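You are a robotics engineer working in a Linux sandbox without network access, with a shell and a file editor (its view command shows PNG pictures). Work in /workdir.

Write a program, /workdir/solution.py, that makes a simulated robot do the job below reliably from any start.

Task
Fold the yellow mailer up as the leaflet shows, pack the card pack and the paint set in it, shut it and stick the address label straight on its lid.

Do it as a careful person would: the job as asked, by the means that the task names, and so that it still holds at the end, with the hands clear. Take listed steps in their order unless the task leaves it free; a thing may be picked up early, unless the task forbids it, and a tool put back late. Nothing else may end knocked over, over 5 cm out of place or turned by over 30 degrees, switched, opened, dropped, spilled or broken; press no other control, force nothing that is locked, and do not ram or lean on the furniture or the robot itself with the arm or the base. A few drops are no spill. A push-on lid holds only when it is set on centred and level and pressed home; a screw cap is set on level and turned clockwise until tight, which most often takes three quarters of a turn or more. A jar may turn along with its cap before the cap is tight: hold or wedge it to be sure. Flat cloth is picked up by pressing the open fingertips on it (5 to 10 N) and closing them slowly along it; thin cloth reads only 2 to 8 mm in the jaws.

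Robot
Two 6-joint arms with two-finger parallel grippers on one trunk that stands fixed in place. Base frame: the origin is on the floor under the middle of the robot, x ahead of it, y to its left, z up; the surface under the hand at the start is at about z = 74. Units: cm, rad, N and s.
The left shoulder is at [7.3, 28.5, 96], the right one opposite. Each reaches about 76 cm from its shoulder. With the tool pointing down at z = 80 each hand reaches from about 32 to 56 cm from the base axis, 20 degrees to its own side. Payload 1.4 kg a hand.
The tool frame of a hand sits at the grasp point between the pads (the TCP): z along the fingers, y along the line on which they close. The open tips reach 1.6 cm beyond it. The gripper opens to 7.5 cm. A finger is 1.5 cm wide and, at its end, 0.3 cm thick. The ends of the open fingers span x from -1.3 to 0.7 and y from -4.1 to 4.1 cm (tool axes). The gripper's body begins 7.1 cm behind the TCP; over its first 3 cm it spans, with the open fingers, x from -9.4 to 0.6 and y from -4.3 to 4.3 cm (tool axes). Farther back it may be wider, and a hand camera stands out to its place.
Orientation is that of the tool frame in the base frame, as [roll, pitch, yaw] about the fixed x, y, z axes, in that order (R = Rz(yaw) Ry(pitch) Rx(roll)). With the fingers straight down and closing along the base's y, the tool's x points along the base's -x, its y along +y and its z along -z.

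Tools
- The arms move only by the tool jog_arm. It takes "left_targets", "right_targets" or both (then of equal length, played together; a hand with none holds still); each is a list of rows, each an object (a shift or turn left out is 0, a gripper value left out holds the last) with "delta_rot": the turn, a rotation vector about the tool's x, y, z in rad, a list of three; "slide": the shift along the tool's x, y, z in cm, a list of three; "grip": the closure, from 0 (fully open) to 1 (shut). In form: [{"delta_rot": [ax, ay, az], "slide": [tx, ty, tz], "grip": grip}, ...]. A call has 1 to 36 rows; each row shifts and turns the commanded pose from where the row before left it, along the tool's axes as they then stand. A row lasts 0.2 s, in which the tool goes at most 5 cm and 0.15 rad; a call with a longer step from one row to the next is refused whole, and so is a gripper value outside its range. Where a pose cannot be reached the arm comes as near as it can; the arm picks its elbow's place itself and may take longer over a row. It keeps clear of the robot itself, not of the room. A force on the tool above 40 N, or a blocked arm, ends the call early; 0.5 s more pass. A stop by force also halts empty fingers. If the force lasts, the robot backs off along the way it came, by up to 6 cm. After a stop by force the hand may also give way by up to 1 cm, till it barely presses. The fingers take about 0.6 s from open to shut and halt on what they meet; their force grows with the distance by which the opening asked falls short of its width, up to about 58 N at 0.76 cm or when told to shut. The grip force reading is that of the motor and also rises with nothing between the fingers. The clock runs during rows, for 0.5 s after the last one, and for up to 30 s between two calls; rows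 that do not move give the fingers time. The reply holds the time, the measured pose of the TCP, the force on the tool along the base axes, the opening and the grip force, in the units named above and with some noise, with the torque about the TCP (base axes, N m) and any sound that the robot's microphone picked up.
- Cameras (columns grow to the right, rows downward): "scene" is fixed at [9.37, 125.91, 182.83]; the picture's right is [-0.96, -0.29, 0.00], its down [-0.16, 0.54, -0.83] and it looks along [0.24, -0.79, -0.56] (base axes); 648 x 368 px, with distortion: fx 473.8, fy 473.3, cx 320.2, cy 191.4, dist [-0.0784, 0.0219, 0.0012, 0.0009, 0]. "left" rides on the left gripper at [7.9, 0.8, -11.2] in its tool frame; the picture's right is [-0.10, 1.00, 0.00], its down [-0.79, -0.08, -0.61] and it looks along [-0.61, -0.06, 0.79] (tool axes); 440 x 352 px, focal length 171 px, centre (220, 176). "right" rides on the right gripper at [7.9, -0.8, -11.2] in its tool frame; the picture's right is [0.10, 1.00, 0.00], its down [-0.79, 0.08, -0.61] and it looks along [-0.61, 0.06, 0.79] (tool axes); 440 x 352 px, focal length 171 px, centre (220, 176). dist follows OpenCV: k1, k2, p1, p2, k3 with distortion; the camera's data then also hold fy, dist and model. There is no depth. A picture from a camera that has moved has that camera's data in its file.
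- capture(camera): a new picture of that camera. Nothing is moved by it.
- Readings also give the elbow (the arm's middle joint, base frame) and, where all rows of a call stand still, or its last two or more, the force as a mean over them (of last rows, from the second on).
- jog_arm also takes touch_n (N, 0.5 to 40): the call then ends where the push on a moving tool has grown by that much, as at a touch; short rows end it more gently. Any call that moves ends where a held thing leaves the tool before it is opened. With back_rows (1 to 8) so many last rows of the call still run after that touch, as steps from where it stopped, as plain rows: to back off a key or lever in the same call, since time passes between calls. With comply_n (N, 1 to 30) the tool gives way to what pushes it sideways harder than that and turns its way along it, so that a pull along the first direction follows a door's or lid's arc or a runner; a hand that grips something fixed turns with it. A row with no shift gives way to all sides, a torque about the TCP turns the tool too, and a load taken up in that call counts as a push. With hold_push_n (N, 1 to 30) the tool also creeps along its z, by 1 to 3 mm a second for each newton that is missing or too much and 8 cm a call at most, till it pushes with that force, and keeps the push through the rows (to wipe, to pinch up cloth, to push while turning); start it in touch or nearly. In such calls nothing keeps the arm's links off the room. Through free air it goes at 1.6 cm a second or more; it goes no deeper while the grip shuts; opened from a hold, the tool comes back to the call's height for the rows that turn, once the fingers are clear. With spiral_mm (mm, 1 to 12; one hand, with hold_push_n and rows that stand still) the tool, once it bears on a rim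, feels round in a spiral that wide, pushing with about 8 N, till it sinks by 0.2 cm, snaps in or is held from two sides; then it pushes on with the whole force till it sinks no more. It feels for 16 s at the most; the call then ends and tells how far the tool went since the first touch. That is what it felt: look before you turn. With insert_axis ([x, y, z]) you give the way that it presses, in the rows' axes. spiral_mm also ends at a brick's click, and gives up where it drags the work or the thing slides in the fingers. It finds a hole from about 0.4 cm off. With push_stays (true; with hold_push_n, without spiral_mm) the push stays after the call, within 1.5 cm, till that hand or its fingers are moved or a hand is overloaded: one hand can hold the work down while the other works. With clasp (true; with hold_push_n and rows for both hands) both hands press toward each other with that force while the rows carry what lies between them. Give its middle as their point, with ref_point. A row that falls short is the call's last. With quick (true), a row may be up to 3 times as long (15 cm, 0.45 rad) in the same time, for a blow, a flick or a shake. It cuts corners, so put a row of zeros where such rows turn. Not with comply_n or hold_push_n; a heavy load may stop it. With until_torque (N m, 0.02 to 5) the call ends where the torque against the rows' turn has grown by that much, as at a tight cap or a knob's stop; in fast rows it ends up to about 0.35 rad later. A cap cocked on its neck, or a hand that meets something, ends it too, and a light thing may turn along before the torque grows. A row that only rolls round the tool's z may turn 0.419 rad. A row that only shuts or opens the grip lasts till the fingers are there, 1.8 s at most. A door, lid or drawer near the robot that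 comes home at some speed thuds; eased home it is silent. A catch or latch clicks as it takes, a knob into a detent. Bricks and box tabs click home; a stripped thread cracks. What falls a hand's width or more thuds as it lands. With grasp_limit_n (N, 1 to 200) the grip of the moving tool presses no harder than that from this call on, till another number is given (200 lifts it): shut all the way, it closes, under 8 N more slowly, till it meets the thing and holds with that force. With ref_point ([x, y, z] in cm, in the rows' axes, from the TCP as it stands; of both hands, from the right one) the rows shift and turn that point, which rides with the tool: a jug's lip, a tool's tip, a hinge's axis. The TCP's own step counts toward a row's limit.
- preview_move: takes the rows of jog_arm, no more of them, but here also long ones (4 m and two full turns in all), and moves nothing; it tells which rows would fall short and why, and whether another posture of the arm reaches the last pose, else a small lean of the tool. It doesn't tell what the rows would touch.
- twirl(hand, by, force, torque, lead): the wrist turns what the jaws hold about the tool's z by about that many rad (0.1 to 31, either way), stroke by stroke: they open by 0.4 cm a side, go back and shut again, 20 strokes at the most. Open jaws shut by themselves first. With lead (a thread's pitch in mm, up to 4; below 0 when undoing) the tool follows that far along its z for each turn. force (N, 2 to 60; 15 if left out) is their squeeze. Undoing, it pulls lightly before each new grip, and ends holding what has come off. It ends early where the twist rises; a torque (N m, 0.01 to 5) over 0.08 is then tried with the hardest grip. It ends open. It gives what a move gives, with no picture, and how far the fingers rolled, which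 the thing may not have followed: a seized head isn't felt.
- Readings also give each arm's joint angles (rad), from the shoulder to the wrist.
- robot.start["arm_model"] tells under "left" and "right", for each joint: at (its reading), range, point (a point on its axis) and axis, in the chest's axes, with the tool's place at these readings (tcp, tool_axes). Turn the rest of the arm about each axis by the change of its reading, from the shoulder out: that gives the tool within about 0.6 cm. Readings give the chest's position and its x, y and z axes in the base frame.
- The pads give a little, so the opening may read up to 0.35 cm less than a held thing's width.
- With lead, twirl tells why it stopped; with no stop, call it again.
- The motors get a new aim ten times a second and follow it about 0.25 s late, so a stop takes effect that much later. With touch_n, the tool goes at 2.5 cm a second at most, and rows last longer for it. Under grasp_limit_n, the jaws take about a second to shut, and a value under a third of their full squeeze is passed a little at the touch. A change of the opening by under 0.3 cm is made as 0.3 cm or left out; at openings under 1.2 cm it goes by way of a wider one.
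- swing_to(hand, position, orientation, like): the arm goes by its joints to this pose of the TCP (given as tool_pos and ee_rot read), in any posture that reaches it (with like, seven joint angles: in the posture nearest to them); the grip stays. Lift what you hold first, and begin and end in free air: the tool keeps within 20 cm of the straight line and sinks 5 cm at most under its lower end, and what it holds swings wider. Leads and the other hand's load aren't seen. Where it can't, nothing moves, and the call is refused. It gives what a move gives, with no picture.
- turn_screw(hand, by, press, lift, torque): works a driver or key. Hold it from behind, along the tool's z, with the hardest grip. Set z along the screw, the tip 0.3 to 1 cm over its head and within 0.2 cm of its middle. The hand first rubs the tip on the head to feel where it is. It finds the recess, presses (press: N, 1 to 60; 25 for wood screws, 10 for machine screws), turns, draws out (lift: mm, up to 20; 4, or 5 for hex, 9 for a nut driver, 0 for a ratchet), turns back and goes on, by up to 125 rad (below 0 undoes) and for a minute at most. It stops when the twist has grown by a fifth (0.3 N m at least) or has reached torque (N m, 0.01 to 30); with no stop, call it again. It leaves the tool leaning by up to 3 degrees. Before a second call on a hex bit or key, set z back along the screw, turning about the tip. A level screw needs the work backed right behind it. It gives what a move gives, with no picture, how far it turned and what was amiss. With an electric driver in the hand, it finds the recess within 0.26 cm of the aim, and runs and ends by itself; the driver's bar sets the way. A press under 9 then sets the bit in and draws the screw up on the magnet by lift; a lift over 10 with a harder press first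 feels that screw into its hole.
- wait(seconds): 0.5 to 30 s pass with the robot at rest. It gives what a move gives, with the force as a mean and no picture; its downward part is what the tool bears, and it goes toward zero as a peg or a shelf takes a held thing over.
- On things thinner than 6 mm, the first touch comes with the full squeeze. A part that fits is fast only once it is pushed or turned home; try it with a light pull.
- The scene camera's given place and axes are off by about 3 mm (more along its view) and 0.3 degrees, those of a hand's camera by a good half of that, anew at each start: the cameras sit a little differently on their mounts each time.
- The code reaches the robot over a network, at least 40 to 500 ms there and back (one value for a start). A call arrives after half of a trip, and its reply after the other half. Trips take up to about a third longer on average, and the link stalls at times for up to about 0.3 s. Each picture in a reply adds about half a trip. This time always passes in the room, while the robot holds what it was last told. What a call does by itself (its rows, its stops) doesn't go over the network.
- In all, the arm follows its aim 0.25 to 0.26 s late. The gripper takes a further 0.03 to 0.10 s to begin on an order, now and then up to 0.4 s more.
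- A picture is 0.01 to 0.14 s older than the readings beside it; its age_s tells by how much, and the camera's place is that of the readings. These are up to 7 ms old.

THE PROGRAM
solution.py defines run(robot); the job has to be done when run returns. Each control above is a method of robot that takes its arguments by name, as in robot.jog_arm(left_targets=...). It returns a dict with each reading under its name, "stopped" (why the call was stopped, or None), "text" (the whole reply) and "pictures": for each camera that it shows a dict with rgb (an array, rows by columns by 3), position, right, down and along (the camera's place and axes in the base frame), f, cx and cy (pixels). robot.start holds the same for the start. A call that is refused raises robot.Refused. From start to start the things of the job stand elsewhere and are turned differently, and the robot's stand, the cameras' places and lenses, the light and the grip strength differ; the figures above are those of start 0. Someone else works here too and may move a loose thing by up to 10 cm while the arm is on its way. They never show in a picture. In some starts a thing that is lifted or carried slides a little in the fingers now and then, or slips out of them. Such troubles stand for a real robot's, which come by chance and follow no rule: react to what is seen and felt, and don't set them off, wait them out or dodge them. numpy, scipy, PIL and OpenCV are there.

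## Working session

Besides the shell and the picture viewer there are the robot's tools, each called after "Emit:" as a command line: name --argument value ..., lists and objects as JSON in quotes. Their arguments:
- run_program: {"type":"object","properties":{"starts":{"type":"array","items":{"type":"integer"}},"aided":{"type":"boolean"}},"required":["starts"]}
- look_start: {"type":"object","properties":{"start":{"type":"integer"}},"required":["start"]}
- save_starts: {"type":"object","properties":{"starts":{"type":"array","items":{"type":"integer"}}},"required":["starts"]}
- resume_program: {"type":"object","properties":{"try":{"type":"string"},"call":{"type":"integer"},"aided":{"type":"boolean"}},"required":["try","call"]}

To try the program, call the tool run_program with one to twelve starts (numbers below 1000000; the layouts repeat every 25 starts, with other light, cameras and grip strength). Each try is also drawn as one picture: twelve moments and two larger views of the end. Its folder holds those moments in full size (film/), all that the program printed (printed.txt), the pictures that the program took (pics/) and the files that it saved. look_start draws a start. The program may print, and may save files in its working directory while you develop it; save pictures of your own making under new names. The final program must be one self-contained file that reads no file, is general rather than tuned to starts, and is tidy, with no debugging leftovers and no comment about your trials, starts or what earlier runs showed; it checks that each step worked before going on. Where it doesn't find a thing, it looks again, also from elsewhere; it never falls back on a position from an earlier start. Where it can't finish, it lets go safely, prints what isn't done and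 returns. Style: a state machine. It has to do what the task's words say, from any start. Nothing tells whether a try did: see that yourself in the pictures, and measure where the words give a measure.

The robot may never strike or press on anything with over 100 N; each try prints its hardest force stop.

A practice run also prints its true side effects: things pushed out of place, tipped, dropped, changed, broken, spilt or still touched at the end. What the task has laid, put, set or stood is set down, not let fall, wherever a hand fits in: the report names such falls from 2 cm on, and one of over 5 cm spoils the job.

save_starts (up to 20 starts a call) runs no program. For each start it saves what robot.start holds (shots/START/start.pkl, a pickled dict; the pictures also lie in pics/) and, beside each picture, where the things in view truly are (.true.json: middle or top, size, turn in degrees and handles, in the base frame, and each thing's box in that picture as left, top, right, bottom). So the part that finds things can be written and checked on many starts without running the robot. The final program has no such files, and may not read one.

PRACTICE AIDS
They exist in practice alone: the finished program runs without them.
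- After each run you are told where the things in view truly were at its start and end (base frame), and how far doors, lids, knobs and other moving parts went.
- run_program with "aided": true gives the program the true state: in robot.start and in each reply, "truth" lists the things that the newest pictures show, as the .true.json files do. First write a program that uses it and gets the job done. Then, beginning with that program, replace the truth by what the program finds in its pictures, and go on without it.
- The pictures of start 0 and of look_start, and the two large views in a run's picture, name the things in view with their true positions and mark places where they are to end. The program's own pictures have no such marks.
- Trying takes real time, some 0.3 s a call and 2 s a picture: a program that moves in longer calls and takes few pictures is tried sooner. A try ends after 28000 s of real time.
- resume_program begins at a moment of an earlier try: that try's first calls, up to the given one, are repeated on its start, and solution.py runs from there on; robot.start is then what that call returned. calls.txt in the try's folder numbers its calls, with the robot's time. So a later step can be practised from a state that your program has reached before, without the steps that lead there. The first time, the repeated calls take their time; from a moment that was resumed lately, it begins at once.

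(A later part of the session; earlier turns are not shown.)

Emit:
run_program --starts '[1,2,6,8,11,21,15,0]' --aided true

```text
start 1: the program ran to its end; ended at 899 s after 582 calls; force stops 1, the hardest at 40 N; side effects: none; picture: runs/070_start1/film.png
truly, at the start (base frame, cm): yellow mailer middle [36.7, 1.4, 74.1], turned -88.0 degrees; card pack middle [44.5, -31.8, 76.0], turned -172.0 degrees; yellow mailer inside top [37.1, 1.4, 74.3], turned -88.0 degrees; paint set middle [45.1, -41.8, 76.0], turned -179.0 degrees; address label middle [42.7, 30.3, 81.5], turned -73.0 degrees; yellow mailer left front ear middle [27.6, 12.8, 74.1], turned to -0.0 degrees (shut 90.0, open 0.0); yellow mailer left outer wall middle [36.4, 13.8, 74.1], turned to -0.0 degrees (shut 90.0, open 0.0); yellow mailer left wall top middle [36.3, 17.2, 74.1], turned to 0.0 degrees (shut 90.0, open 0.0); yellow mailer front wall middle [27.8, 1.2, 74.1], turned to 0.0 degrees (shut 90.0, open 0.0); yellow mailer left inner wall middle [36.2, 20.5, 74.1], turned to 0.0 degrees (shut 90.0, open 0.0); yellow mailer left back ear middle [45.2, 13.3, 74.1], turned to 0.0 degrees (shut 90.0, open 0.0); yellow mailer back wall middle [45.7, 1.7, 74.1], turned to -0.0 degrees (shut 90.0, open 0.0); yellow mailer right inner wall middle [37.2, -17.7, 74.1], turned to 0.0 degrees (shut 90.0, open 0.0); yellow mailer right wall top middle [37.1, -14.3, 74.1], turned to 0.0 degrees (shut 90.0, open 0.0); yellow mailer right front ear middle [28.2, -10.4, 74.1], turned to -0.0 degrees (shut 90.0, open 0.0); yellow mailer right outer wall middle [37.1, -11.0, 74.1], turned to -0.0 degrees (shut 90.0, open 0.0)
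truly, at the end (base frame, cm): yellow mailer middle [35.6, 1.8, 74.1], turned -93.0 degrees; card pack middle [34.9, -1.5, 75.2], turned 179.0 degrees; yellow mailer inside top [36.0, 1.8, 74.3], turned -93.0 degrees; paint set middle [34.8, 5.1, 75.2], turned 178.0 degrees; address label middle [42.7, 30.3, 81.5], turned -73.0 degrees; label feeder middle [46.3, 31.5, 77.7], turned -73.0 degrees; yellow mailer left lid wing middle [42.1, 12.0, 86.1], turned to 0.8 degrees (shut 90.0, open 0.0); yellow mailer right lid wing middle [41.1, -8.9, 86.1], turned to 0.2 degrees (shut 90.0, open 0.0); small goods board middle [44.8, -36.8, 74.5], turned -176.0 degrees; yellow mailer left wall top middle [36.0, 10.9, 80.3], turned to 88.5 degrees (shut 90.0, open 0.0); yellow mailer right wall top middle [35.2, -7.2, 80.3], turned to 76.3 degrees (shut 90.0, open 0.0); yellow mailer left outer wall middle [36.0, 11.2, 77.2], turned to 89.5 degrees (shut 90.0, open 0.0); yellow mailer left inner wall middle [36.0, 10.5, 77.3], turned to 90.8 degrees (shut 90.0, open 0.0); yellow mailer right outer wall middle [35.1, -7.5, 77.2], turned to 89.7 degrees (shut 90.0, open 0.0); yellow mailer right inner wall middle [35.2, -6.8, 77.4], turned to 102.8 degrees (shut 90.0, open 0.0); folded painting t-shirt middle [42.0, 51.5, 77.1], turned -89.0 degrees
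truly, parts that move: yellow mailer left front ear turns from 90 (shut) to 0 (open) degrees: -0 at the start, -22 to 161.2 on the way, 89.5 at the end; yellow mailer left outer wall turns from 90 (shut) to 0 (open) degrees: -0 at the start, -0.3 to 90.6 on the way, 89.5 at the end; yellow mailer left wall top turns from 90 (shut) to 0 (open) degrees: 0 at the start, -2.3 to 89.9 on the way, 88.5 at the end; yellow mailer front wall turns from 90 (shut) to 0 (open) degrees: 0 at the start, 0 to 144.7 on the way, 90.7 at the end; yellow mailer left inner wall turns from 90 (shut) to 0 (open) degrees: 0 at the start, 0 to 140.6 on the way, 90.8 at the end; yellow mailer left back ear turns from 90 (shut) to 0 (open) degrees: 0 at the start, 0 to 172 on the way, 89.5 at the end; yellow mailer back wall turns from 90 (shut) to 0 (open) degrees: -0 at the start, -1.8 to 89.3 on the way, 89.3 at the end; yellow mailer right inner wall turns from 90 (shut) to 0 (open) degrees: 0 at the start, -6.2 to 134.2 on the way, 102.8 at the end
END CRASH

start 2: the program ran to its end; ended at 1494 s after 1015 calls; force stops 0; side effects: none; picture: runs/070_start2/film.png
truly, at the start (base frame, cm): yellow mailer middle [48.1, -11.2, 74.2], turned -112.0 degrees; card pack middle [39.3, -39.4, 76.0], turned -136.0 degrees; yellow mailer inside top [48.5, -11.4, 74.3], turned -112.0 degrees; paint set middle [45.8, -47.0, 76.0], turned -143.0 degrees; address label middle [44.7, 23.5, 81.5], turned -79.0 degrees; yellow mailer right inner wall middle [40.8, -28.9, 74.1], turned to -0.0 degrees (shut 90.0, open 0.0); yellow mailer right wall top middle [42.1, -25.8, 74.2], turned to -0.0 degrees (shut 90.0, open 0.0); yellow mailer right front ear middle [35.5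, -18.6, 74.2], turned to -0.0 degrees (shut 90.0, open 0.0); yellow mailer right outer wall middle [43.4, -22.7, 74.2], turned to 0.0 degrees (shut 90.0, open 0.0); small goods board middle [42.6, -43.2, 74.6], turned -140.0 degrees; yellow mailer left front ear middle [44.3, 2.8, 74.2], turned to -0.0 degrees (shut 90.0, open 0.0); yellow mailer front wall middle [39.8, -7.9, 74.2], turned to -0.0 degrees (shut 90.0, open 0.0); yellow mailer right back ear middle [51.8, -25.3, 74.1], turned to 0.0 degrees (shut 90.0, open 0.0); yellow mailer left outer wall middle [52.8, 0.2, 74.2], turned to -0.0 degrees (shut 90.0, open 0.0); yellow mailer back wall middle [56.4, -14.7, 74.1], turned to 0.0 degrees (shut 90.0, open 0.0); yellow mailer right lid wing middle [60.6, -27.7, 74.1], turned to 0.0 degrees (shut 90.0, open 0.0)
truly, at the end (base frame, cm): card pack middle [42.1, -8.4, 75.2], turned -172.0 degrees; yellow mailer inside top [43.1, -4.9, 74.3], turned -84.0 degrees; address label middle [43.6, -4.1, 81.6], turned -83.0 degrees; yellow mailer right wall top middle [43.6, -13.9, 80.3], turned to 77.9 degrees (shut 90.0, open 0.0); label feeder middle [48.4, 24.3, 77.7], turned -79.0 degrees; yellow mailer right lid wing middle [43.1, -13.0, 79.5], turned to 94.5 degrees (shut 90.0, open 0.0); yellow mailer right outer wall middle [43.7, -14.3, 77.2], turned to 89.7 degrees (shut 90.0, open 0.0); small goods board middle [42.8, -43.1, 74.5], turned -141.0 degrees; folded painting t-shirt middle [47.0, 46.5, 77.1], turned -89.0 degrees; yellow mailer tuck flap middle [37.3, -5.5, 80.3], turned to 101.2 degrees (shut 90.0, open 0.0); yellow mailer lid middle [42.9, -4.9, 81.6], turned to 75.0 degrees (shut 90.0, open 0.0); folded painting t-shirt middle [48.0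, 46.9, 75.0], turned -91.0 degrees; yellow mailer front wall middle [36.8, -5.6, 77.2], turned to 89.8 degrees (shut 90.0, open 0.0); yellow mailer left wall top middle [41.8, 4.0, 80.3], turned to 82.1 degrees (shut 90.0, open 0.0); yellow mailer left lid wing middle [41.5, 3.0, 79.5], turned to 94.6 degrees (shut 90.0, open 0.0); yellow mailer left outer wall middle [41.8, 4.3, 77.2], turned to 89.6 degrees (shut 90.0, open 0.0)
truly, parts that move: yellow mailer right inner wall turns from 90 (shut) to 0 (open) degrees: -0 at the start, -0.2 to 139.8 on the way, 101.3 at the end; yellow mailer right wall top turns from 90 (shut) to 0 (open) degrees: -0 at the start, -2.3 to 83.2 on the way, 77.9 at the end; yellow mailer right front ear turns from 90 (shut) to 0 (open) degrees: -0 at the start, -20.2 to 168.5 on the way, 89.5 at the end; yellow mailer right outer wall turns from 90 (shut) to 0 (open) degrees: 0 at the start, -0.1 to 90.6 on the way, 89.7 at the end; yellow mailer left front ear turns from 90 (shut) to 0 (open) degrees: -0 at the start, -20.2 to 157.9 on the way, 89.5 at the end; yellow mailer front wall turns from 90 (shut) to 0 (open) degrees: -0 at the start, -0 to 143.8 on the way, 89.8 at the end; yellow mailer right back ear turns from 90 (shut) to 0 (open) degrees: 0 at the start, 0 to 165.7 on the way, 89.5 at the end; yellow mailer left outer wall turns from 90 (shut) to 0 (open) degrees: -0 at the start, -0.2 to 101.7 on the way, 89.6 at the end
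END CRASH

start 6: the program ran to its end; ended at 512 s after 272 calls; force stops 5, the hardest at 43 N; side effects: tube set is still touched; picture: runs/070_start6/film.png
truly, at the start (base frame, cm): yellow mailer middle [39.2, -15.2, 74.2], turned -58.0 degrees; card pack middle [56.7, -36.1, 76.1], turned 108.0 degrees; yellow mailer inside top [39.5, -15.0, 74.3], turned -58.0 degrees; paint set middle [46.9, -38.5, 76.1], turned 101.0 degrees; address label middle [40.2, 25.4, 81.5], turned -115.0 degrees; yellow mailer left inner wall middle [29.1, 1.1, 74.2], turned to -0.0 degrees (shut 90.0, open 0.0); yellow mailer left wall top middle [30.9, -1.7, 74.2], turned to -0.0 degrees (shut 90.0, open 0.0); yellow mailer left outer wall middle [32.7, -4.6, 74.2], turned to -0.0 degrees (shut 90.0, open 0.0); yellow mailer left front ear middle [25.6, -9.9, 74.1], turned to -0.0 degrees (shut 90.0, open 0.0); yellow mailer left back ear middle [40.6, -0.6, 74.2], turned to 0.0 degrees (shut 90.0, open 0.0); yellow mailer front wall middle [31.6, -19.9, 74.1], turned to 0.0 degrees (shut 90.0, open 0.0); yellow mailer right front ear middle [37.8, -29.7, 74.1], turned to -0.0 degrees (shut 90.0, open 0.0); yellow mailer right outer wall middle [45.7, -25.7, 74.2], turned to 0.0 degrees (shut 90.0, open 0.0); yellow mailer left lid wing middle [48.9, 3.1, 74.2], turned to -0.0 degrees (shut 90.0, open 0.0); yellow mailer back wall middle [46.8, -10.4, 74.2], turned to -0.0 degrees (shut 90.0, open 0.0); yellow mailer right wall top middle [47.5, -28.6, 74.2], turned to -0.0 degrees (shut 90.0, open 0.0)
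truly, at the end (base frame, cm): yellow mailer middle [40.0, -6.5, 74.2], turned -80.0 degrees; card pack middle [50.4, -32.9, 76.0], turned 95.0 degrees; yellow mailer inside top [40.4, -6.5, 74.3], turned -80.0 degrees; paint set middle [41.1, -32.7, 76.0], turned 84.0 degrees; address label middle [40.2, 25.4, 81.5], turned -115.0 degrees; yellow mailer right inner wall middle [43.5, -25.3, 74.2], turned to -0.2 degrees (shut 90.0, open 0.0); yellow mailer right wall top middle [42.9, -22.1, 74.2], turned to -0.1 degrees (shut 90.0, open 0.0); yellow mailer right outer wall middle [42.2, -18.7, 74.2], turned to 0.1 degrees (shut 90.0, open 0.0); yellow mailer right front ear middle [34.8, -19.3, 76.7], turned to 0.0 degrees (shut 90.0, open 0.0); small goods board middle [45.4, -32.9, 74.6], turned 91.0 degrees; yellow mailer right back ear middle [50.4, -14.6, 76.6], turned to 72.0 degrees (shut 90.0, open 0.0); yellow mailer front wall middle [32.7, -7.9, 76.8], turned to 59.5 degrees (shut 90.0, open 0.0); label feeder middle [43.7, 23.8, 77.7], turned -115.0 degrees; yellow mailer back wall middle [48.8, -4.9, 74.2], turned to -0.1 degrees (shut 90.0, open 0.0); yellow mailer right lid wing middle [59.4, -13.6, 74.2], turned to 0.4 degrees (shut 90.0, open 0.0); folded painting t-shirt middle [42.0, 46.5, 77.1], turned -89.0 degrees
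truly, parts that move: yellow mailer left inner wall turns from 90 (shut) to 0 (open) degrees: -0 at the start, -0 to -0 on the way, -0 at the end; yellow mailer left wall top turns from 90 (shut) to 0 (open) degrees: -0 at the start, -0 to -0 on the way, -0 at the end; yellow mailer left outer wall turns from 90 (shut) to 0 (open) degrees: -0 at the start, -0 to 0.4 on the way, 0.2 at the end; yellow mailer left front ear turns from 90 (shut) to 0 (open) degrees: -0 at the start, -0 to -0 on the way, -0 at the end; yellow mailer left back ear turns from 90 (shut) to 0 (open) degrees: 0 at the start, 0 to 141.1 on the way, 73.2 at the end; yellow mailer front wall turns from 90 (shut) to 0 (open) degrees: 0 at the start, 0 to 118.9 on the way, 59.5 at the end; yellow mailer right front ear turns from 90 (shut) to 0 (open) degrees: -0 at the start, -0 to -0 on the way, 0 at the end; yellow mailer right outer wall turns from 90 (shut) to 0 (open) degrees: 0 at the start, -0.8 to 0.2 on the way, 0.1 at the end
END crease the right inner wall

start 8: the program ran to its end; ended at 1182 s after 654 calls; force stops 0; side effects: none; picture: runs/070_start8/film.png
truly, at the start (base frame, cm): yellow mailer middle [39.2, 3.2, 74.1], turned -128.0 degrees; card pack middle [31.6, -29.0, 76.0], turned -87.0 degrees; yellow mailer inside top [39.5, 3.0, 74.3], turned -128.0 degrees; paint set middle [41.6, -29.1, 76.0], turned -94.0 degrees; address label middle [33.5, 35.7, 81.5], turned -79.0 degrees; yellow mailer front wall middle [32.1, 8.7, 74.1], turned to 0.0 degrees (shut 90.0, open 0.0); small goods board middle [36.6, -29.0, 74.5], turned -91.0 degrees; yellow mailer left front ear middle [39.3, 17.8, 74.1], turned to -0.0 degrees (shut 90.0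, open 0.0); yellow mailer right back ear middle [39.0, -11.3, 74.1], turned to 0.0 degrees (shut 90.0, open 0.0); yellow mailer right inner wall middle [27.4, -11.9, 74.1], turned to 0.0 degrees (shut 90.0, open 0.0); yellow mailer right wall top middle [29.5, -9.2, 74.1], turned to 0.0 degrees (shut 90.0, open 0.0); yellow mailer right outer wall middle [31.6, -6.6, 74.1], turned to -0.0 degrees (shut 90.0, open 0.0); yellow mailer right lid wing middle [46.8, -16.0, 74.1], turned to 0.0 degrees (shut 90.0, open 0.0); yellow mailer right front ear middle [25.1, -0.5, 74.1], turned to -0.0 degrees (shut 90.0, open 0.0); yellow mailer left outer wall middle [46.8, 13.0, 74.1], turned to -0.0 degrees (shut 90.0, open 0.0); yellow mailer left wall top middle [48.9, 15.7, 74.1], turned to 0.0 degrees (shut 90.0, open 0.0)
truly, at the end (base frame, cm): yellow mailer middle [38.3, 4.9, 74.1], turned -100.0 degrees; card pack middle [37.0, 1.7, 75.2], turned -10.0 degrees; yellow mailer inside top [38.7, 4.9, 74.3], turned -100.0 degrees; paint set middle [41.6, -29.1, 76.0], turned -94.0 degrees; address label middle [33.5, 35.7, 81.5], turned -79.0 degrees; label feeder middle [37.2, 36.4, 77.7], turned -79.0 degrees; small goods board middle [36.6, -29.0, 74.5], turned -91.0 degrees; yellow mailer left lid wing middle [46.2, 14.1, 86.1], turned to -0.2 degrees (shut 90.0, open 0.0); yellow mailer left wall top middle [39.9, 13.8, 80.3], turned to 81.2 degrees (shut 90.0, open 0.0); yellow mailer left outer wall middle [40.0, 14.1, 77.2], turned to 89.6 degrees (shut 90.0, open 0.0); yellow mailer left inner wall middle [39.9, 13.4, 77.4], turned to 98.1 degrees (shut 90.0, open 0.0); yellow mailer tuck flap middle [44.5, 3.8, 94.4], turned to -0.0 degrees (shut 90.0,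 open 0.0); yellow mailer right lid wing middle [42.4, -6.4, 86.1], turned to 0.2 degrees (shut 90.0, open 0.0); yellow mailer front wall middle [32.5, 6.0, 77.2], turned to 89.4 degrees (shut 90.0, open 0.0); yellow mailer lid middle [44.3, 3.8, 86.0], turned to -0.6 degrees (shut 90.0, open 0.0); yellow mailer right wall top middle [36.7, -3.9, 80.3], turned to 85.8 degrees (shut 90.0, open 0.0)
truly, parts that move: yellow mailer front wall turns from 90 (shut) to 0 (open) degrees: 0 at the start, 0 to 143.3 on the way, 89.4 at the end; yellow mailer left front ear turns from 90 (shut) to 0 (open) degrees: -0 at the start, -18.8 to 165.1 on the way, 89.5 at the end; yellow mailer right back ear turns from 90 (shut) to 0 (open) degrees: 0 at the start, 0 to 162.5 on the way, 89.5 at the end; yellow mailer right inner wall turns from 90 (shut) to 0 (open) degrees: 0 at the start, -4.2 to 130.2 on the way, 93.5 at the end; yellow mailer right wall top turns from 90 (shut) to 0 (open) degrees: 0 at the start, -2.6 to 91.1 on the way, 85.8 at the end; yellow mailer right outer wall turns from 90 (shut) to 0 (open) degrees: -0 at the start, -0.2 to 102.1 on the way, 89.6 at the end; yellow mailer right lid wing turns from 90 (shut) to 0 (open) degrees: 0 at the start, 0 to 0.3 on the way, 0.2 at the end; yellow mailer right front ear turns from 90 (shut) to 0 (open) degrees: -0 at the start, -18.8 to 160.6 on the way, 89.5 at the end
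END CRASH

start 11: the program ran to its end; ended at 1378 s after 869 calls; force stops 0; side effects: none; picture: runs/070_start11/film.png
truly, at the start (base frame, cm): yellow mailer middle [46.0, -7.9, 74.1], turned -119.0 degrees; card pack middle [42.3, -38.6, 76.0], turned -99.0 degrees; yellow mailer inside top [46.3, -8.1, 74.3], turned -119.0 degrees; paint set middle [52.0, -40.8, 76.0], turned -106.0 degrees; address label middle [41.8, 24.9, 81.5], turned -78.0 degrees; yellow mailer front wall middle [38.2, -3.6, 74.1], turned to 0.0 degrees (shut 90.0, open 0.0); yellow mailer right front ear middle [32.7, -13.8, 74.1], turned to -0.0 degrees (shut 90.0, open 0.0); yellow mailer left front ear middle [43.9, 6.5, 74.1], turned to -0.0 degrees (shut 90.0, open 0.0); yellow mailer right inner wall middle [36.8, -24.6, 74.1], turned to 0.0 degrees (shut 90.0, open 0.0); yellow mailer right wall top middle [38.4, -21.7, 74.1], turned to 0.0 degrees (shut 90.0, open 0.0); yellow mailer right outer wall middle [40.0, -18.7, 74.1], turned to -0.0 degrees (shut 90.0, open 0.0); yellow mailer right back ear middle [48.1, -22.3, 74.1], turned to 0.0 degrees (shut 90.0, open 0.0); yellow mailer left outer wall middle [52.0, 3.0, 74.1], turned to -0.0 degrees (shut 90.0, open 0.0); yellow mailer left wall top middle [53.6, 6.0, 74.1], turned to 0.0 degrees (shut 90.0, open 0.0); small goods board middle [47.2, -39.7, 74.5], turned -103.0 degrees; label feeder middle [45.6, 25.7, 77.7], turned -78.0 degrees
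truly, at the end (base frame, cm): card pack middle [39.0, -0.1, 75.2], turned 3.0 degrees; yellow mailer inside top [40.2, 3.4, 74.3], turned -87.0 degrees; paint set middle [38.5, 6.6, 75.2], turned 3.0 degrees; address label middle [41.9, 4.0, 83.4], turned -86.0 degrees; yellow mailer left lid wing middle [39.1, 11.4, 82.1], turned to 94.7 degrees (shut 90.0, open 0.0); yellow mailer left wall top middle [39.3, 12.4, 80.3], turned to 81.5 degrees (shut 90.0, open 0.0); yellow mailer lid middle [41.1, 3.5, 83.8], turned to 50.5 degrees (shut 90.0, open 0.0); yellow mailer left inner wall middle [39.3, 12.0, 77.3], turned to 97.7 degrees (shut 90.0, open 0.0); yellow mailer left outer wall middle [39.3, 12.8, 77.2], turned to 89.6 degrees (shut 90.0, open 0.0); yellow mailer tuck flap middle [34.4, 3.1, 85.8], turned to 73.0 degrees (shut 90.0, open 0.0); yellow mailer back wall middle [45.6, 3.8, 77.2], turned to 91.2 degrees (shut 90.0, open 0.0); label feeder middle [45.6, 25.7, 77.7], turned -79.0 degrees; yellow mailer front wall middle [34.0, 3.1, 77.2], turned to 90.6 degrees (shut 90.0, open 0.0); yellow mailer right lid wing middle [40.1, -4.6, 82.1], turned to 94.8 degrees (shut 90.0, open 0.0); yellow mailer right wall top middle [40.4, -5.6, 80.3], turned to 81.0 degrees (shut 90.0, open 0.0); yellow mailer right outer wall middle [40.4, -5.9, 77.2], turned to 89.6 degrees (shut 90.0, open 0.0)
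truly, parts that move: yellow mailer front wall turns from 90 (shut) to 0 (open) degrees: 0 at the start, 0 to 146 on the way, 90.6 at the end; yellow mailer right front ear turns from 90 (shut) to 0 (open) degrees: -0 at the start, -26 to 172 on the way, 89.5 at the end; yellow mailer left front ear turns from 90 (shut) to 0 (open) degrees: -0 at the start, -26 to 160.5 on the way, 89.5 at the end; yellow mailer right inner wall turns from 90 (shut) to 0 (open) degrees: 0 at the start, -0.1 to 139.1 on the way, 98.3 at the end; yellow mailer right wall top turns from 90 (shut) to 0 (open) degrees: 0 at the start, -2.1 to 89.7 on the way, 81 at the end; yellow mailer right outer wall turns from 90 (shut) to 0 (open) degrees: -0 at the start, -0.1 to 90.6 on the way, 89.6 at the end; yellow mailer right back ear turns from 90 (shut) to 0 (open) degrees: 0 at the start, 0 to 172 on the way, 89.5 at the end; yellow mailer left outer wall turns from 90 (shut) to 0 (open) degrees: -0 at the start, -0.2 to 101.2 on the way, 89.6 at the end
END stick the label on

start 21: the program ran to its end; ended at 894 s after 587 calls; force stops 0; side effects: none; picture: runs/070_start21/film.png
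truly, at the start (base frame, cm): yellow mailer middle [44.4, 3.1, 74.2], turned -106.0 degrees; card pack middle [45.2, -24.6, 76.0], turned -84.0 degrees; yellow mailer inside top [44.8, 3.0, 74.3], turned -106.0 degrees; paint set middle [55.2, -24.3, 76.0], turned -91.0 degrees; address label middle [51.1, 39.3, 81.5], turned -77.0 degrees; yellow mailer left front ear middle [39.0, 16.6, 74.2], turned to -0.0 degrees (shut 90.0, open 0.0); yellow mailer left outer wall middle [47.7, 15.0, 74.2], turned to -0.0 degrees (shut 90.0, open 0.0); yellow mailer front wall middle [35.8, 5.5, 74.2], turned to -0.0 degrees (shut 90.0, open 0.0); yellow mailer left wall top middle [48.6, 18.3, 74.2], turned to -0.0 degrees (shut 90.0, open 0.0); yellow mailer left inner wall middle [49.5, 21.5, 74.2], turned to -0.0 degrees (shut 90.0, open 0.0); yellow mailer left back ear middle [56.0, 11.9, 74.1], turned to 0.0 degrees (shut 90.0, open 0.0); yellow mailer right front ear middle [32.8, -5.7, 74.2], turned to -0.0 degrees (shut 90.0, open 0.0); yellow mailer back wall middle [53.0, 0.7, 74.1], turned to 0.0 degrees (shut 90.0, open 0.0); label feeder middle [54.8, 40.2, 77.7], turned -77.0 degrees; yellow mailer right outer wall middle [41.1, -8.9, 74.2], turned to 0.0 degrees (shut 90.0, open 0.0); yellow mailer left lid wing middle [64.4, 8.4, 74.1], turned to 0.0 degrees (shut 90.0, open 0.0)
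truly, at the end (base frame, cm): yellow mailer middle [37.8, 7.8, 74.1], turned -96.0 degrees; card pack middle [36.9, 4.5, 75.2], turned 175.0 degrees; yellow mailer inside top [38.2, 7.8, 74.3], turned -96.0 degrees; paint set middle [36.9, 11.0, 75.2], turned 174.0 degrees; address label middle [51.1, 39.3, 81.5], turned -77.0 degrees; yellow mailer left lid wing middle [45.0, 17.6, 86.1], turned to 1.0 degrees (shut 90.0, open 0.0); yellow mailer left wall top middle [38.8, 16.8, 80.3], turned to 87.2 degrees (shut 90.0, open 0.0); yellow mailer left outer wall middle [38.9, 17.1, 77.2], turned to 89.6 degrees (shut 90.0, open 0.0); yellow mailer left inner wall middle [38.8, 16.4, 77.3], turned to 92.1 degrees (shut 90.0, open 0.0); yellow mailer tuck flap middle [44.0, 7.1, 94.4], turned to 0.0 degrees (shut 90.0, open 0.0); yellow mailer lid middle [43.9, 7.2, 86.0], turned to -0.6 degrees (shut 90.0, open 0.0); yellow mailer front wall middle [32.0, 8.5, 77.2], turned to 90.7 degrees (shut 90.0, open 0.0); small goods board middle [50.2, -24.4, 74.5], turned -89.0 degrees; yellow mailer right lid wing middle [42.7, -3.2, 86.1], turned to 0.3 degrees (shut 90.0, open 0.0); label feeder middle [54.8, 40.2, 77.7], turned -77.0 degrees; yellow mailer back wall middle [43.7, 7.2, 77.2], turned to 89.5 degrees (shut 90.0, open 0.0)
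truly, parts that move: yellow mailer left front ear turns from 90 (shut) to 0 (open) degrees: -0 at the start, -16.8 to 167.3 on the way, 89.5 at the end; yellow mailer left outer wall turns from 90 (shut) to 0 (open) degrees: -0 at the start, -0.1 to 90.6 on the way, 89.6 at the end; yellow mailer front wall turns from 90 (shut) to 0 (open) degrees: -0 at the start, -0 to 142.5 on the way, 90.7 at the end; yellow mailer left wall top turns from 90 (shut) to 0 (open) degrees: -0 at the start, -2.3 to 89.7 on the way, 87.2 at the end; yellow mailer left inner wall turns from 90 (shut) to 0 (open) degrees: -0 at the start, -0 to 139.1 on the way, 92.1 at the end; yellow mailer left back ear turns from 90 (shut) to 0 (open) degrees: 0 at the start, 0 to 166.2 on the way, 89.5 at the end; yellow mailer right front ear turns from 90 (shut) to 0 (open) degrees: -0 at the start, -16.8 to 158.9 on the way, 89.5 at the end; yellow mailer back wall turns from 90 (shut) to 0 (open) degrees: 0 at the start, -0.5 to 90.2 on the way, 89.5 at the end
END CRASH

start 15: the program ran to its end; ended at 1318 s after 727 calls; force stops 1, the hardest at 40 N; side effects: none; picture: runs/070_start15/film.png
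truly, at the start (base frame, cm): yellow mailer middle [34.0, -2.0, 74.1], turned -80.0 degrees; card pack middle [29.1, -30.9, 76.0], turned -131.0 degrees; yellow mailer inside top [34.3, -1.9, 74.3], turned -80.0 degrees; paint set middle [36.2, -38.0, 76.0], turned -138.0 degrees; address label middle [27.8, 33.2, 81.5], turned -65.0 degrees; yellow mailer right inner wall middle [37.4, -20.8, 74.1], turned to 0.0 degrees (shut 90.0, open 0.0); yellow mailer right wall top middle [36.8, -17.5, 74.1], turned to 0.0 degrees (shut 90.0, open 0.0); yellow mailer right outer wall middle [36.2, -14.2, 74.1], turned to -0.0 degrees (shut 90.0, open 0.0); yellow mailer right front ear middle [27.4, -15.0, 74.1], turned to -0.0 degrees (shut 90.0, open 0.0); yellow mailer left front ear middle [23.2, 7.8, 74.1], turned to -0.0 degrees (shut 90.0, open 0.0); yellow mailer left outer wall middle [31.7, 10.2, 74.1], turned to -0.0 degrees (shut 90.0, open 0.0); yellow mailer left wall top middle [31.1, 13.5, 74.1], turned to 0.0 degrees (shut 90.0, open 0.0); small goods board middle [32.7, -34.4, 74.5], turned -135.0 degrees; yellow mailer left inner wall middle [30.5, 16.8, 74.1], turned to 0.0 degrees (shut 90.0, open 0.0); yellow mailer front wall middle [25.2, -3.6, 74.1], turned to 0.0 degrees (shut 90.0, open 0.0); yellow mailer right back ear middle [44.7, -11.8, 74.1], turned to 0.0 degrees (shut 90.0, open 0.0)
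truly, at the end (base frame, cm): yellow mailer middle [38.0, 0.7, 74.1], turned -86.0 degrees; card pack middle [37.3, -2.6, 75.2], turned -175.0 degrees; yellow mailer inside top [38.4, 0.7, 74.3], turned -86.0 degrees; paint set middle [36.7, 3.9, 75.2], turned -175.0 degrees; address label middle [40.1, 1.3, 83.4], turned -85.0 degrees; label feeder middle [31.2, 34.8, 77.7], turned -65.0 degrees; small goods board middle [32.6, -34.4, 74.5], turned -135.0 degrees; yellow mailer left lid wing middle [37.2, 8.7, 82.1], turned to 95.0 degrees (shut 90.0, open 0.0); yellow mailer left wall top middle [37.3, 9.7, 80.3], turned to 80.1 degrees (shut 90.0, open 0.0); yellow mailer left outer wall middle [37.3, 10.0, 77.2], turned to 89.6 degrees (shut 90.0, open 0.0); yellow mailer right lid wing middle [38.4, -7.3, 82.1], turned to 95.3 degrees (shut 90.0, open 0.0); yellow mailer left inner wall middle [37.3, 9.3, 77.4], turned to 99.1 degrees (shut 90.0, open 0.0); yellow mailer right wall top middle [38.7, -8.3, 80.3], turned to 86.6 degrees (shut 90.0, open 0.0); yellow mailer right outer wall middle [38.7, -8.6, 77.2], turned to 89.6 degrees (shut 90.0, open 0.0); yellow mailer right inner wall middle [38.6, -7.9, 77.3], turned to 92.7 degrees (shut 90.0, open 0.0); yellow mailer tuck flap middle [32.6, 0.3, 85.8], turned to 74.7 degrees (shut 90.0, open 0.0)
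truly, parts that move: yellow mailer right inner wall turns from 90 (shut) to 0 (open) degrees: 0 at the start, -0.1 to 139.5 on the way, 92.7 at the end; yellow mailer right wall top turns from 90 (shut) to 0 (open) degrees: 0 at the start, -2.4 to 90.4 on the way, 86.6 at the end; yellow mailer right outer wall turns from 90 (shut) to 0 (open) degrees: -0 at the start, -0.1 to 90.6 on the way, 89.6 at the end; yellow mailer right front ear turns from 90 (shut) to 0 (open) degrees: -0 at the start, -25 to 168.7 on the way, 89.5 at the end; yellow mailer left front ear turns from 90 (shut) to 0 (open) degrees: -0 at the start, -25 to 161.9 on the way, 89.5 at the end; yellow mailer left outer wall turns from 90 (shut) to 0 (open) degrees: -0 at the start, -0.1 to 104.7 on the way, 89.6 at the end; yellow mailer left wall top turns from 90 (shut) to 0 (open) degrees: 0 at the start, -2.3 to 86.4 on the way, 80.1 at the end; yellow mailer left inner wall turns from 90 (shut) to 0 (open) degrees: 0 at the start, -7.9 to 127 on the way, 99.1 at the end
END CRASH

start 0: the program ran to its end; ended at 1509 s after 841 calls; force stops 0; side effects: none; picture: runs/070_start0/film.png
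truly, at the start (base frame, cm): yellow mailer middle [45.9, -10.2, 74.1], turned -168.0 degrees; card pack middle [36.8, -51.2, 76.0], turned -77.0 degrees; yellow mailer inside top [46.0, -10.5, 74.3], turned -168.0 degrees; paint set middle [46.7, -49.7, 76.0], turned -84.0 degrees; address label middle [38.2, 21.8, 81.5], turned -115.0 degrees; yellow mailer right lid wing middle [39.5, -29.8, 74.1], turned to 0.0 degrees (shut 90.0, open 0.0); yellow mailer right front ear middle [32.7, -4.0, 74.1], turned to -0.0 degrees (shut 90.0, open 0.0); yellow mailer right back ear middle [36.4, -21.2, 74.1], turned to 0.0 degrees (shut 90.0, open 0.0); yellow mailer right wall top middle [30.5, -13.5, 74.1], turned to -0.0 degrees (shut 90.0, open 0.0); yellow mailer right inner wall middle [27.2, -14.2, 74.1], turned to -0.0 degrees (shut 90.0, open 0.0); yellow mailer lid middle [49.7, -27.5, 74.1], turned to -0.0 degrees (shut 90.0, open 0.0); yellow mailer right outer wall middle [33.8, -12.8, 74.1], turned to -0.0 degrees (shut 90.0, open 0.0); yellow mailer front wall middle [44.1, -1.4, 74.1], turned to 0.0 degrees (shut 90.0, open 0.0); yellow mailer tuck flap middle [51.5, -35.7, 74.1], turned to -0.0 degrees (shut 90.0, open 0.0); yellow mailer back wall middle [47.8, -18.9, 74.1], turned to -0.0 degrees (shut 90.0, open 0.0); small goods board middle [41.8, -50.4, 74.5], turned -81.0 degrees
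truly, at the end (base frame, cm): yellow mailer middle [40.2, -4.4, 74.1], turned -95.0 degrees; card pack middle [38.9, -7.9, 75.2], turned -5.0 degrees; paint set middle [39.3, -0.6, 75.2], turned -4.0 degrees; address label middle [43.2, -4.2, 82.6], turned -95.0 degrees; label feeder middle [41.6, 20.1, 77.7], turned -115.0 degrees; small goods board middle [41.8, -50.4, 74.5], turned -81.0 degrees; folded painting t-shirt middle [47.0, 41.5, 77.1], turned -89.0 degrees; folded painting t-shirt middle [48.0, 41.9, 75.0], turned -91.0 degrees; yellow mailer left lid wing middle [40.6, 3.6, 82.0], turned to 95.5 degrees (shut 90.0, open 0.0); yellow mailer left wall top middle [40.9, 4.6, 80.3], turned to 83.3 degrees (shut 90.0, open 0.0); yellow mailer right wall top middle [39.5, -13.4, 80.3], turned to 82.1 degrees (shut 90.0, open 0.0); yellow mailer right lid wing middle [39.3, -12.3, 82.0], turned to 95.3 degrees (shut 90.0, open 0.0); yellow mailer right outer wall middle [39.4, -13.7, 77.2], turned to 89.6 degrees (shut 90.0, open 0.0); yellow mailer left outer wall middle [40.9, 4.9, 77.2], turned to 89.6 degrees (shut 90.0, open 0.0); yellow mailer tuck flap middle [34.7, -3.9, 85.7], turned to 72.5 degrees (shut 90.0, open 0.0); yellow mailer lid middle [41.4, -4.5, 83.8], turned to 51.2 degrees (shut 90.0, open 0.0)
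truly, parts that move: yellow mailer right lid wing turns from 90 (shut) to 0 (open) degrees: 0 at the start, 0 to 172 on the way, 95.3 at the end; yellow mailer right front ear turns from 90 (shut) to 0 (open) degrees: -0 at the start, -18.4 to 162.4 on the way, 89.5 at the end; yellow mailer right back ear turns from 90 (shut) to 0 (open) degrees: 0 at the start, 0 to 169.5 on the way, 89.5 at the end; yellow mailer right wall top turns from 90 (shut) to 0 (open) degrees: -0 at the start, -2.4 to 89.5 on the way, 82.1 at the end; yellow mailer right inner wall turns from 90 (shut) to 0 (open) degrees: -0 at the start, -0 to 138.9 on the way, 97.1 at the end; yellow mailer lid turns from 90 (shut) to 0 (open) degrees: -0 at the start, -8.8 to 82.5 on the way, 51.2 at the end; yellow mailer right outer wall turns from 90 (shut) to 0 (open) degrees: -0 at the start, -0.2 to 90.6 on the way, 89.6 at the end; yellow mailer front wall turns from 90 (shut) to 0 (open) degrees: 0 at the start, 0 to 143.1 on the way, 90.3 at the end
END stick the label on
```

```bash
cd /workdir; for s in 1 2 6 8 11 21 15 0; do echo "--- $s"; grep -E "^Could|SLIDE|NOWAY|^END|Error|TILT" runs/070_start$s/out.txt | cut -c1-150 | uniq -c | head -16; done; for s in 1 2 8; do grep -B7 -E "^[A-Za-z.]*Error" runs/070_start$s/out.txt | cut -c1-150; done
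```

```text
--- 1
      2 Could not crease the left inner wall: a pose was out of reach.
      1 Could not stand the front wall up: stopped in row 3 (left hand): the force on the tool passed its limit at 40 N (the readings are from after the stop)
      1 Could not pack the paint set: the paint set is not to be seen.
      1 ValueError: matmul: Input operand 0 does not have enough dimensions (has 0, gufunc core with signature (n?,k),(k,m?)->(n?,m?) requires 1)
      1 END CRASH t=898
--- 2
      1  SLIDE 46.8 -12.1 -113 > 38.0 -8.0 -80 2
      1  SLIDE 39.8 -7.2 -80 > 38.0 -8.0 -80 1
      1  SLIDE 39.3 -7.8 -81 > 38.0 -8.0 -80 1
      1  SLIDE 39.8 -7.3 -80 > 38.0 -8.0 -80 1
      1  SLIDE 39.7 -7.6 -80 > 38.0 -8.0 -80 1
      1 Could not roll the first side wall over: stopped in row 7 (left hand): the held thing left the tool; the commanded pose is now the measured one.
      1 Could not roll the first side wall over: the tabs do not click.
      1 Could not shut the lid: the lid does not stay shut.
      1 Could not stick the label on: the label is not to be seen.
      1 ValueError: matmul: Input operand 0 does not have enough dimensions (has 0, gufunc core with signature (n?,k),(k,m?)->(n?,m?) requires 1)
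      1 END CRASH t=1494
--- 6
      1  SLIDE 37.9 -15.1 -58 > 39.0 -7.0 -80 2
      1 Could not crease the right inner wall: stopped in row 5 (right hand): the force on the tool passed its limit at 42 N (the readings are from after the 
      1 Could not crease the right inner wall: stopped in row 5 (right hand): the force on the tool passed its limit at 41 N (the readings are from after the 
      1 Could not crease the right inner wall: stopped in row 5 (right hand): the force on the tool passed its limit at 40 N (the readings are from after the 
      1 Could not crease the right inner wall: stopped in row 5 (right hand): the force on the tool passed its limit at 43 N (the readings are from after the 
      1 Could not crease the right inner wall: stopped in row 5 (right hand): the force on the tool passed its limit at 41 N (the readings are from after the 
      1 END crease the right inner wall t=511
--- 8
      1  SLIDE 38.5 4.1 -127 > 39.0 4.0 -100 2
      1  SLIDE 39.9 3.4 -102 > 39.0 4.0 -100 1
      1  SLIDE 40.1 3.6 -101 > 39.0 4.0 -100 1
      1  SLIDE 40.2 3.9 -101 > 39.0 4.0 -100 1
      1  SLIDE 40.6 3.5 -102 > 39.0 4.0 -100 1
      1 Could not fold the first ears in: a flap does not stay up.
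      1 Could not pack the card pack: the card pack is not to be seen.
      1 ValueError: matmul: Input operand 0 does not have enough dimensions (has 0, gufunc core with signature (n?,k),(k,m?)->(n?,m?) requires 1)
      1 END CRASH t=1181
--- 11
      1  SLIDE 45.7 -7.0 -117 > 39.0 -6.0 -110 2
      1  SLIDE 40.3 -6.5 -110 > 39.0 -6.0 -110 1
      1  SLIDE 41.0 -6.9 -110 > 39.0 -6.0 -110 1
      1  SLIDE 40.8 -6.6 -110 > 39.0 -6.0 -110 1
      1  SLIDE 41.0 -6.7 -111 > 39.0 -6.0 -110 1
      1  SLIDE 40.3 -6.2 -110 > 39.0 -6.0 -110 1
      2  SLIDE 39.9 -6.2 -110 > 39.0 -6.0 -110 1
      1 Could not make room to crease: the mailer does not follow.
      1  SLIDE 39.3 -4.1 -107 > 40.0 3.0 -90 2
      1 Could not pack the card pack: the card pack is not where it was.
      1 Could not stick the label on: the label is not on the lid.
      4 Could not stick the label on: the label is not to be seen.
      1 END stick the label on t=1378
--- 21
      1  SLIDE 43.9 3.2 -105 > 37.0 7.0 -90 2
      1 Could not pack the paint set: the paint set is not to be seen.
      1 ValueError: matmul: Input operand 0 does not have enough dimensions (has 0, gufunc core with signature (n?,k),(k,m?)->(n?,m?) requires 1)
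      1 END CRASH t=894
--- 15
      1  SLIDE 33.7 -1.7 -79 > 36.0 -1.0 -80 1
      1  LOOK #95 206s cpu0.8 fit -0.01 0.00 off 0.11 0.57 -1.5° | Ro=2 Ri=23 | ERR  TILT 7
      1 Could not crease the front wall: a pose was out of reach.
      1  SLIDE 34.6 -1.9 -82 > 36.0 0.0 -90 1
      1 Could not fold the first ears in: a flap does not stay up.
      1 Could not stick the label on: the label is not to be seen.
      1 ValueError: matmul: Input operand 0 does not have enough dimensions (has 0, gufunc core with signature (n?,k),(k,m?)->(n?,m?) requires 1)
      1 END CRASH t=1317
--- 0
      1  SLIDE 45.2 -10.3 -168 > 41.0 -13.0 -80 5
      1  SLIDE 42.3 -13.2 -82 > 41.0 -13.0 -80 1
      1 Could not fold the first ears in: a flap does not stay up.
      1  SLIDE 41.5 -10.7 -80 > 38.0 -5.0 -90 2
      2 Could not shut the lid: the lid does not stay shut.
      1 Could not stick the label on: the label is not on the lid.
      4 Could not stick the label on: the label is not to be seen.
      1 END stick the label on t=1508
    ~~~~~~~~~^^^^^^^^^^^^^^^^^^^^^^^^^^^^^^^^^^^^^^^^^^^^^^
  File "solution.py", line 1168, in note
    self.obstacles[name] = block(M, SIZES[name])
                           ~~~~~^^^^^^^^^^^^^^^^
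  File "solution.py", line 438, in block
    return inv(M @ pose(None, (0, 0, size[2] / 2))), vec(*size) / 2
               ~~^~~~~~~~~~~~~~~~~~~~~~~~~~~~~~~~~
ValueError: matmul: Input operand 0 does not have enough dimensions (has 0, gufunc core with signature (n?,k),(k,m?)->(n?,m?) requires 1)
    ~~~~~~^^^^^^^^^^^^^^^^^^
  File "solution.py", line 2145, in stick_label
    self.note('label', self.seek('label', self.things.get('label')))
    ~~~~~~~~~^^^^^^^^^^^^^^^^^^^^^^^^^^^^^^^^^^^^^^^^^^^^^^^^^^^^^^^
  File "solution.py", line 1166, in note
    self.obstacles['feeder'] = block(M @ pose(None, (0, 2.6, -FEEDER[2])), FEEDER)
                                     ~~^~~~~~~~~~~~~~~~~~~~~~~~~~~~~~~~~~
ValueError: matmul: Input operand 0 does not have enough dimensions (has 0, gufunc core with signature (n?,k),(k,m?)->(n?,m?) requires 1)
    ~~~~~~~~~^^^^^^^^^^^^^^^^^^^^^^^^^^^^^^^^^^^^^^^^^^^^^^
  File "solution.py", line 1168, in note
    self.obstacles[name] = block(M, SIZES[name])
                           ~~~~~^^^^^^^^^^^^^^^^
  File "solution.py", line 438, in block
    return inv(M @ pose(None, (0, 0, size[2] / 2))), vec(*size) / 2
               ~~^~~~~~~~~~~~~~~~~~~~~~~~~~~~~~~~~
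ValueError: matmul: Input operand 0 does not have enough dimensions (has 0, gufunc core with signature (n?,k),(k,m?)->(n?,m?) requires 1)
```

```bash
cd /workdir; cat > dev/bt <<'E'
#!/bin/bash
# bt run pattern [before] [after] [nth]
grep -n "$2" /workdir/runs/$1/out.txt | sed -n "${5:-1}p" | cut -d: -f1 | { read n; sed -n "$((n-${3:-12})),$((n+${4:-0}))p" /workdir/runs/$1/out.txt; } | sed 's/ cpu[0-9.]*//; s/| ERR.*//; s/(the readings are.*//' | cut -c1-165
E
chmod +x dev/bt; dev/bt 070_start1 "Could not crease the left" 8 8; echo; dev/bt 070_start1 "Could not stand" 10; echo; dev/bt 070_start15 "Could not crease the front" 32 5
```

```text
 LOOK #182 324s fit 0.42 off 0.04 -0.05 0.2° | fr=59 Rbe=62 Ri=69 
== CK 182 crease the left inner wall t=324 fr=59 Lbe=67 Ri=69 Rbe=62
 > flip a flap left ((-2, -25, -1), 48) cost 1.6 k2 fr/finger10:1.9 trunk/cam:2.3
#183 328s r [30.3 -4.8 19.5] m[-0.15 -0.04 0.07] 0.1° F [-1 1 -1] o0.00 
#184 331s l [-18.9 -2 5.5] m[-0.08 0.04 0.07] 0.2° F [-1 -0 1] o7.48 
 LOOK #186 331s fit 0.50 off 0.00 -0.13 0.1° | fr=59 Ri=69 Lbe=67 
#187 332s l [-19 -2 0.9] m[-0.08 0.03 -0.04] 0.2° F [1 -1 2] o7.48 
#188 334s l [-19.1 -2.2 0.5] m[-0.18 -0.19 0.27] 1.6° F [0 -5 25] o7.42 a pose was out of reach
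Could not crease the left inner wall: a pose was out of reach.
#189 335s l [-19.1 -2.2 0.5] m[-0.01 0 -0 ] 0.1° F [1 -4 25] o7.42 
#190 336s l [-19.1 -2.2 0.5] m[0.18 2.94 -6.36] 0.1° F [1 -4 24] o7.42 a pose was out of reach
#191 339s l [-29.7 -6.8 17.3] m[-0.93 -1.58 -2.19] 10.3° F [1 0 -1] o0.00 |box -0.9 -0.8 0.0 0° t0 
 LOOK #193 339s fit 0.31 off -0.10 -0.11 0.1° | Ri=68 
== CK 193 make room to crease t=339 fr=59 Lbe=67 Ri=68 Rbe=62
 EFFORTS 35 2 -90: 4.3 | 40 -4 -90: 5.2 | 38 -4 -90: 1.5 | 39 -3 -100: 7.6 | 40 -4 -80: 1.6
== CK 193 crease the left inner wall t=339 fr=59 Lbe=67 Ri=68 Rbe=62
 > flip a flap left ((-2, -25, -1), 48) cost 1.9 k2 trunk/cam:1.5 fr/finger10:1.9

 LOOK #231 395s fit 0.48 off -0.10 0.01 0.2° | fr=59 Ri=68 Lbe=67 Li=69 
== CK 231 make room to fold the first side t=395 fr=59 Li=69 Lbe=67 Ri=68 Rbe=62
 EFFORTS 35 2 -91: 0.4
== CK 231 stand the front wall up t=395 fr=59 Li=69 Lbe=67 Ri=68 Rbe=62
 > sweep a flap round right ((0.0/0.2, 0, 90), (-4, 4.8), 160) cost 1.3 k1 trunk/body:2.3 Rfe/finger7:3.1
 > hold the mailer down left (xy -6.3 2.2 yaw -112 tilt 31, 20) cost 1.9 k1 Lbe/body:1.5 other:2.5
#232 400s l [-5.5 2.2 6.5] m[0.02 0.03 0.14] 0.5° F [0 0 0] o0.62 
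 LOOK #234 400s fit 0.42 off 0.08 0.02 0.1° | fr=59 Rbe=62 Lbe=67 Li=69 
#235 402s l [-5.6 2.1 1 ] m[-0.1 -0.05 0.57] 0.2° F [-0 -0 5] o0.62 
#236 403s l [-5.7 2.1 0.9] m[-0.17 -0.14 0.47] 0.6° F [-0 1 0] o0.00 stopped in row 3 (left hand): the force on the tool passed its limit at 40 
Could not stand the front wall up: stopped in row 3 (left hand): the force on the tool passed its limit at 40 N 

#70 170s r [18.5 2.3 0.6] m[-0.46 0.28 -0.25] 1.6° F [-2 -3 1] o7.46 
#71 171s r [18.8 2.2 0.5] m[-0.18 0.24 -0.3 ] 1.1° F [-1 -2 1] o7.46 
#72 172s r [18.8 2.6 0.8] m[-0.14 0.57 -0.01] 1.2° F [-1 1 -1] o7.46 
#73 174s r [18.8 2.7 0.3] m[-0.13 0.72 0.17] 1.7° F [-2 -2 21] o7.43 lag4.1/0.11 
#74 175s r [18.6 2.7 0.3] m[0.04 0.66 0.14] 0.9° F [0 0 20] o7.14 lag3.9/0.10 
#76 181s r [17.8 2.7 2.9] m[0.71 0.69 0.48] 1.6° F [2 -1 17] o5.78 lag6.6/0.19 Ri=53 
#77 183s r [19.1 2.4 5.5] m[0.16 0.41 -0.18] 0.9° F [-1 2 -0] o7.50 Ri=23 
 LOOK #79 183s fit 0.62 off 0.04 0.05 -0.2° | Ri=23 
 > pinch a flap right ((0, 0, 1), 2.4, 41.2, ()) cost 0.7 k1 board/finger7:3.1 paint set/finger10:3.6
#80 188s r [24 0.3 5.8] m[-0.42 0.33 -0.55] 1.8° F [-2 -1 1] o4.49 
 LOOK #82 188s fit 0.41 off 0.05 0.03 -0.2° | Ri=23 
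#83 191s r [20 -0.3 2.3] m[0.05 -0.33 -0.14] 0.3° F [0 -0 1] o4.49 
#84 192s r [20 -0.2 2.3] m[0.01 -0.19 -0.15] 0.4° F [-2 -3 1] o4.49 
#85 193s r [20 0.1 2.4] m[-0.02 0.11 -0.02] 0.2° F [-2 -2 -0] o4.49 
#86 195s r [19.2 0 1.4] m[-0.09 0.04 0.13] 0.4° F [0 -2 1] o2.39 
#87 196s r [18.9 0 2.1] m[-0.66 0.01 0.84] 2.9° F [-2 -1 4] o0.36 Ri=34 
#88 198s r [18.3 -0 2.7] m[-0.42 -0.02 0.29] 2.3° F [1 3 -2] o0.27 Rr=3 Ro=3 
#90 200s r [18.6 -0.3 2.5] m[-0.2 -0.31 0.07] 0.8° F [-1 -3 1] o0.27 Ro=1 |box 0.1 -0.7 -0.1 1° t0 
#91 202s r [19.2 0 1.6] m[-0.12 0 0.07] 0.4° F [-3 -3 3] o0.27 Ri=23 Rr=-0 |box -0.0 -0.7 0.0 2° t0 
#92 204s r [19.1 -0 1.8] m[-0.23 -0.03 0.29] 1.1° F [-2 -1 2] o2.96 |box -0.0 -0.7 0.0 2° t0 
#93 206s r [19.2 -0.1 8.4] m[-0.18 -0.05 -0.1 ] 0.6° F [1 0 -2] o2.98 Ro=2 |box -0.1 -0.6 2.2 2° t7 
 LOOK #95 206s fit -0.01 0.00 off 0.11 0.57 -1.5° | Ro=2 Ri=23 
== CK 95 crease the front wall t=206 Ri=23 Ro=2
 > flip a flap left ((4.5, 12, 1), 48) cost 1.0 k1 trunk/finger10:2.7 fr/body:8.7
#96 212s r [27.3 -9.9 19.4] m[0.09 -0.07 -0.08] 0.6° F [2 3 2] o0.00 Ro=-0 |box -0.3 -0.5 0.0 -2° t0 
#97 215s l [-4.4 -8.4 5.6] m[0.1 0.25 0.19] 0.5° F [-3 -0 1] o7.50 |box -0.3 -0.5 0.0 -2° t0 
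 LOOK #99 215s fit 0.51 off -0.02 -0.15 -0.1° |  
#100 218s l [-4.7 -9.1 0.6] m[-0.24 -0.24 -0.25] 0.4° F [-2 0 2] o7.50 
#101 219s l [-4.8 -9 0.6] m[-0.35 -0.2 -0.24] 0.6° F [0 1 -1] o7.50 
#102 220s l [-4.7 -8.9 0.7] m[-0.21 -0.1 -0.17] 0.5° F [-2 0 -1] o7.50 
#103 221s l [-4.5 -8.9 0.8] m[0.03 -0.03 -0.05] 0.3° F [1 -0 -2] o7.50 
#104 223s l [-4.1 -9 0.4] m[0.36 -0.16 0.2 ] 1.8° F [-0 4 16] o7.46 a pose was out of reach
Could not crease the front wall: a pose was out of reach.
#105 224s l [-4.1 -9 0.4] m[-0 0 -0.01] 0.0° F [0 3 15] o7.46 
#106 225s l [-4.2 -9 0.4] m[1.58 0.21 -6.78] 0.1° F [2 4 12] o7.46 a pose was out of reach
#107 229s l [-31.6 0.6 18.8] m[-0.97 -0.93 -0.69] 9.4° F [1 -0 -1] o0.00 |box -0.7 0.2 0.0 -1° t0 
 LOOK #109 229s fit 0.39 off 0.00 0.04 0.1° | Ri=23 
== CK 109 make room to crease t=229 Ri=23
```

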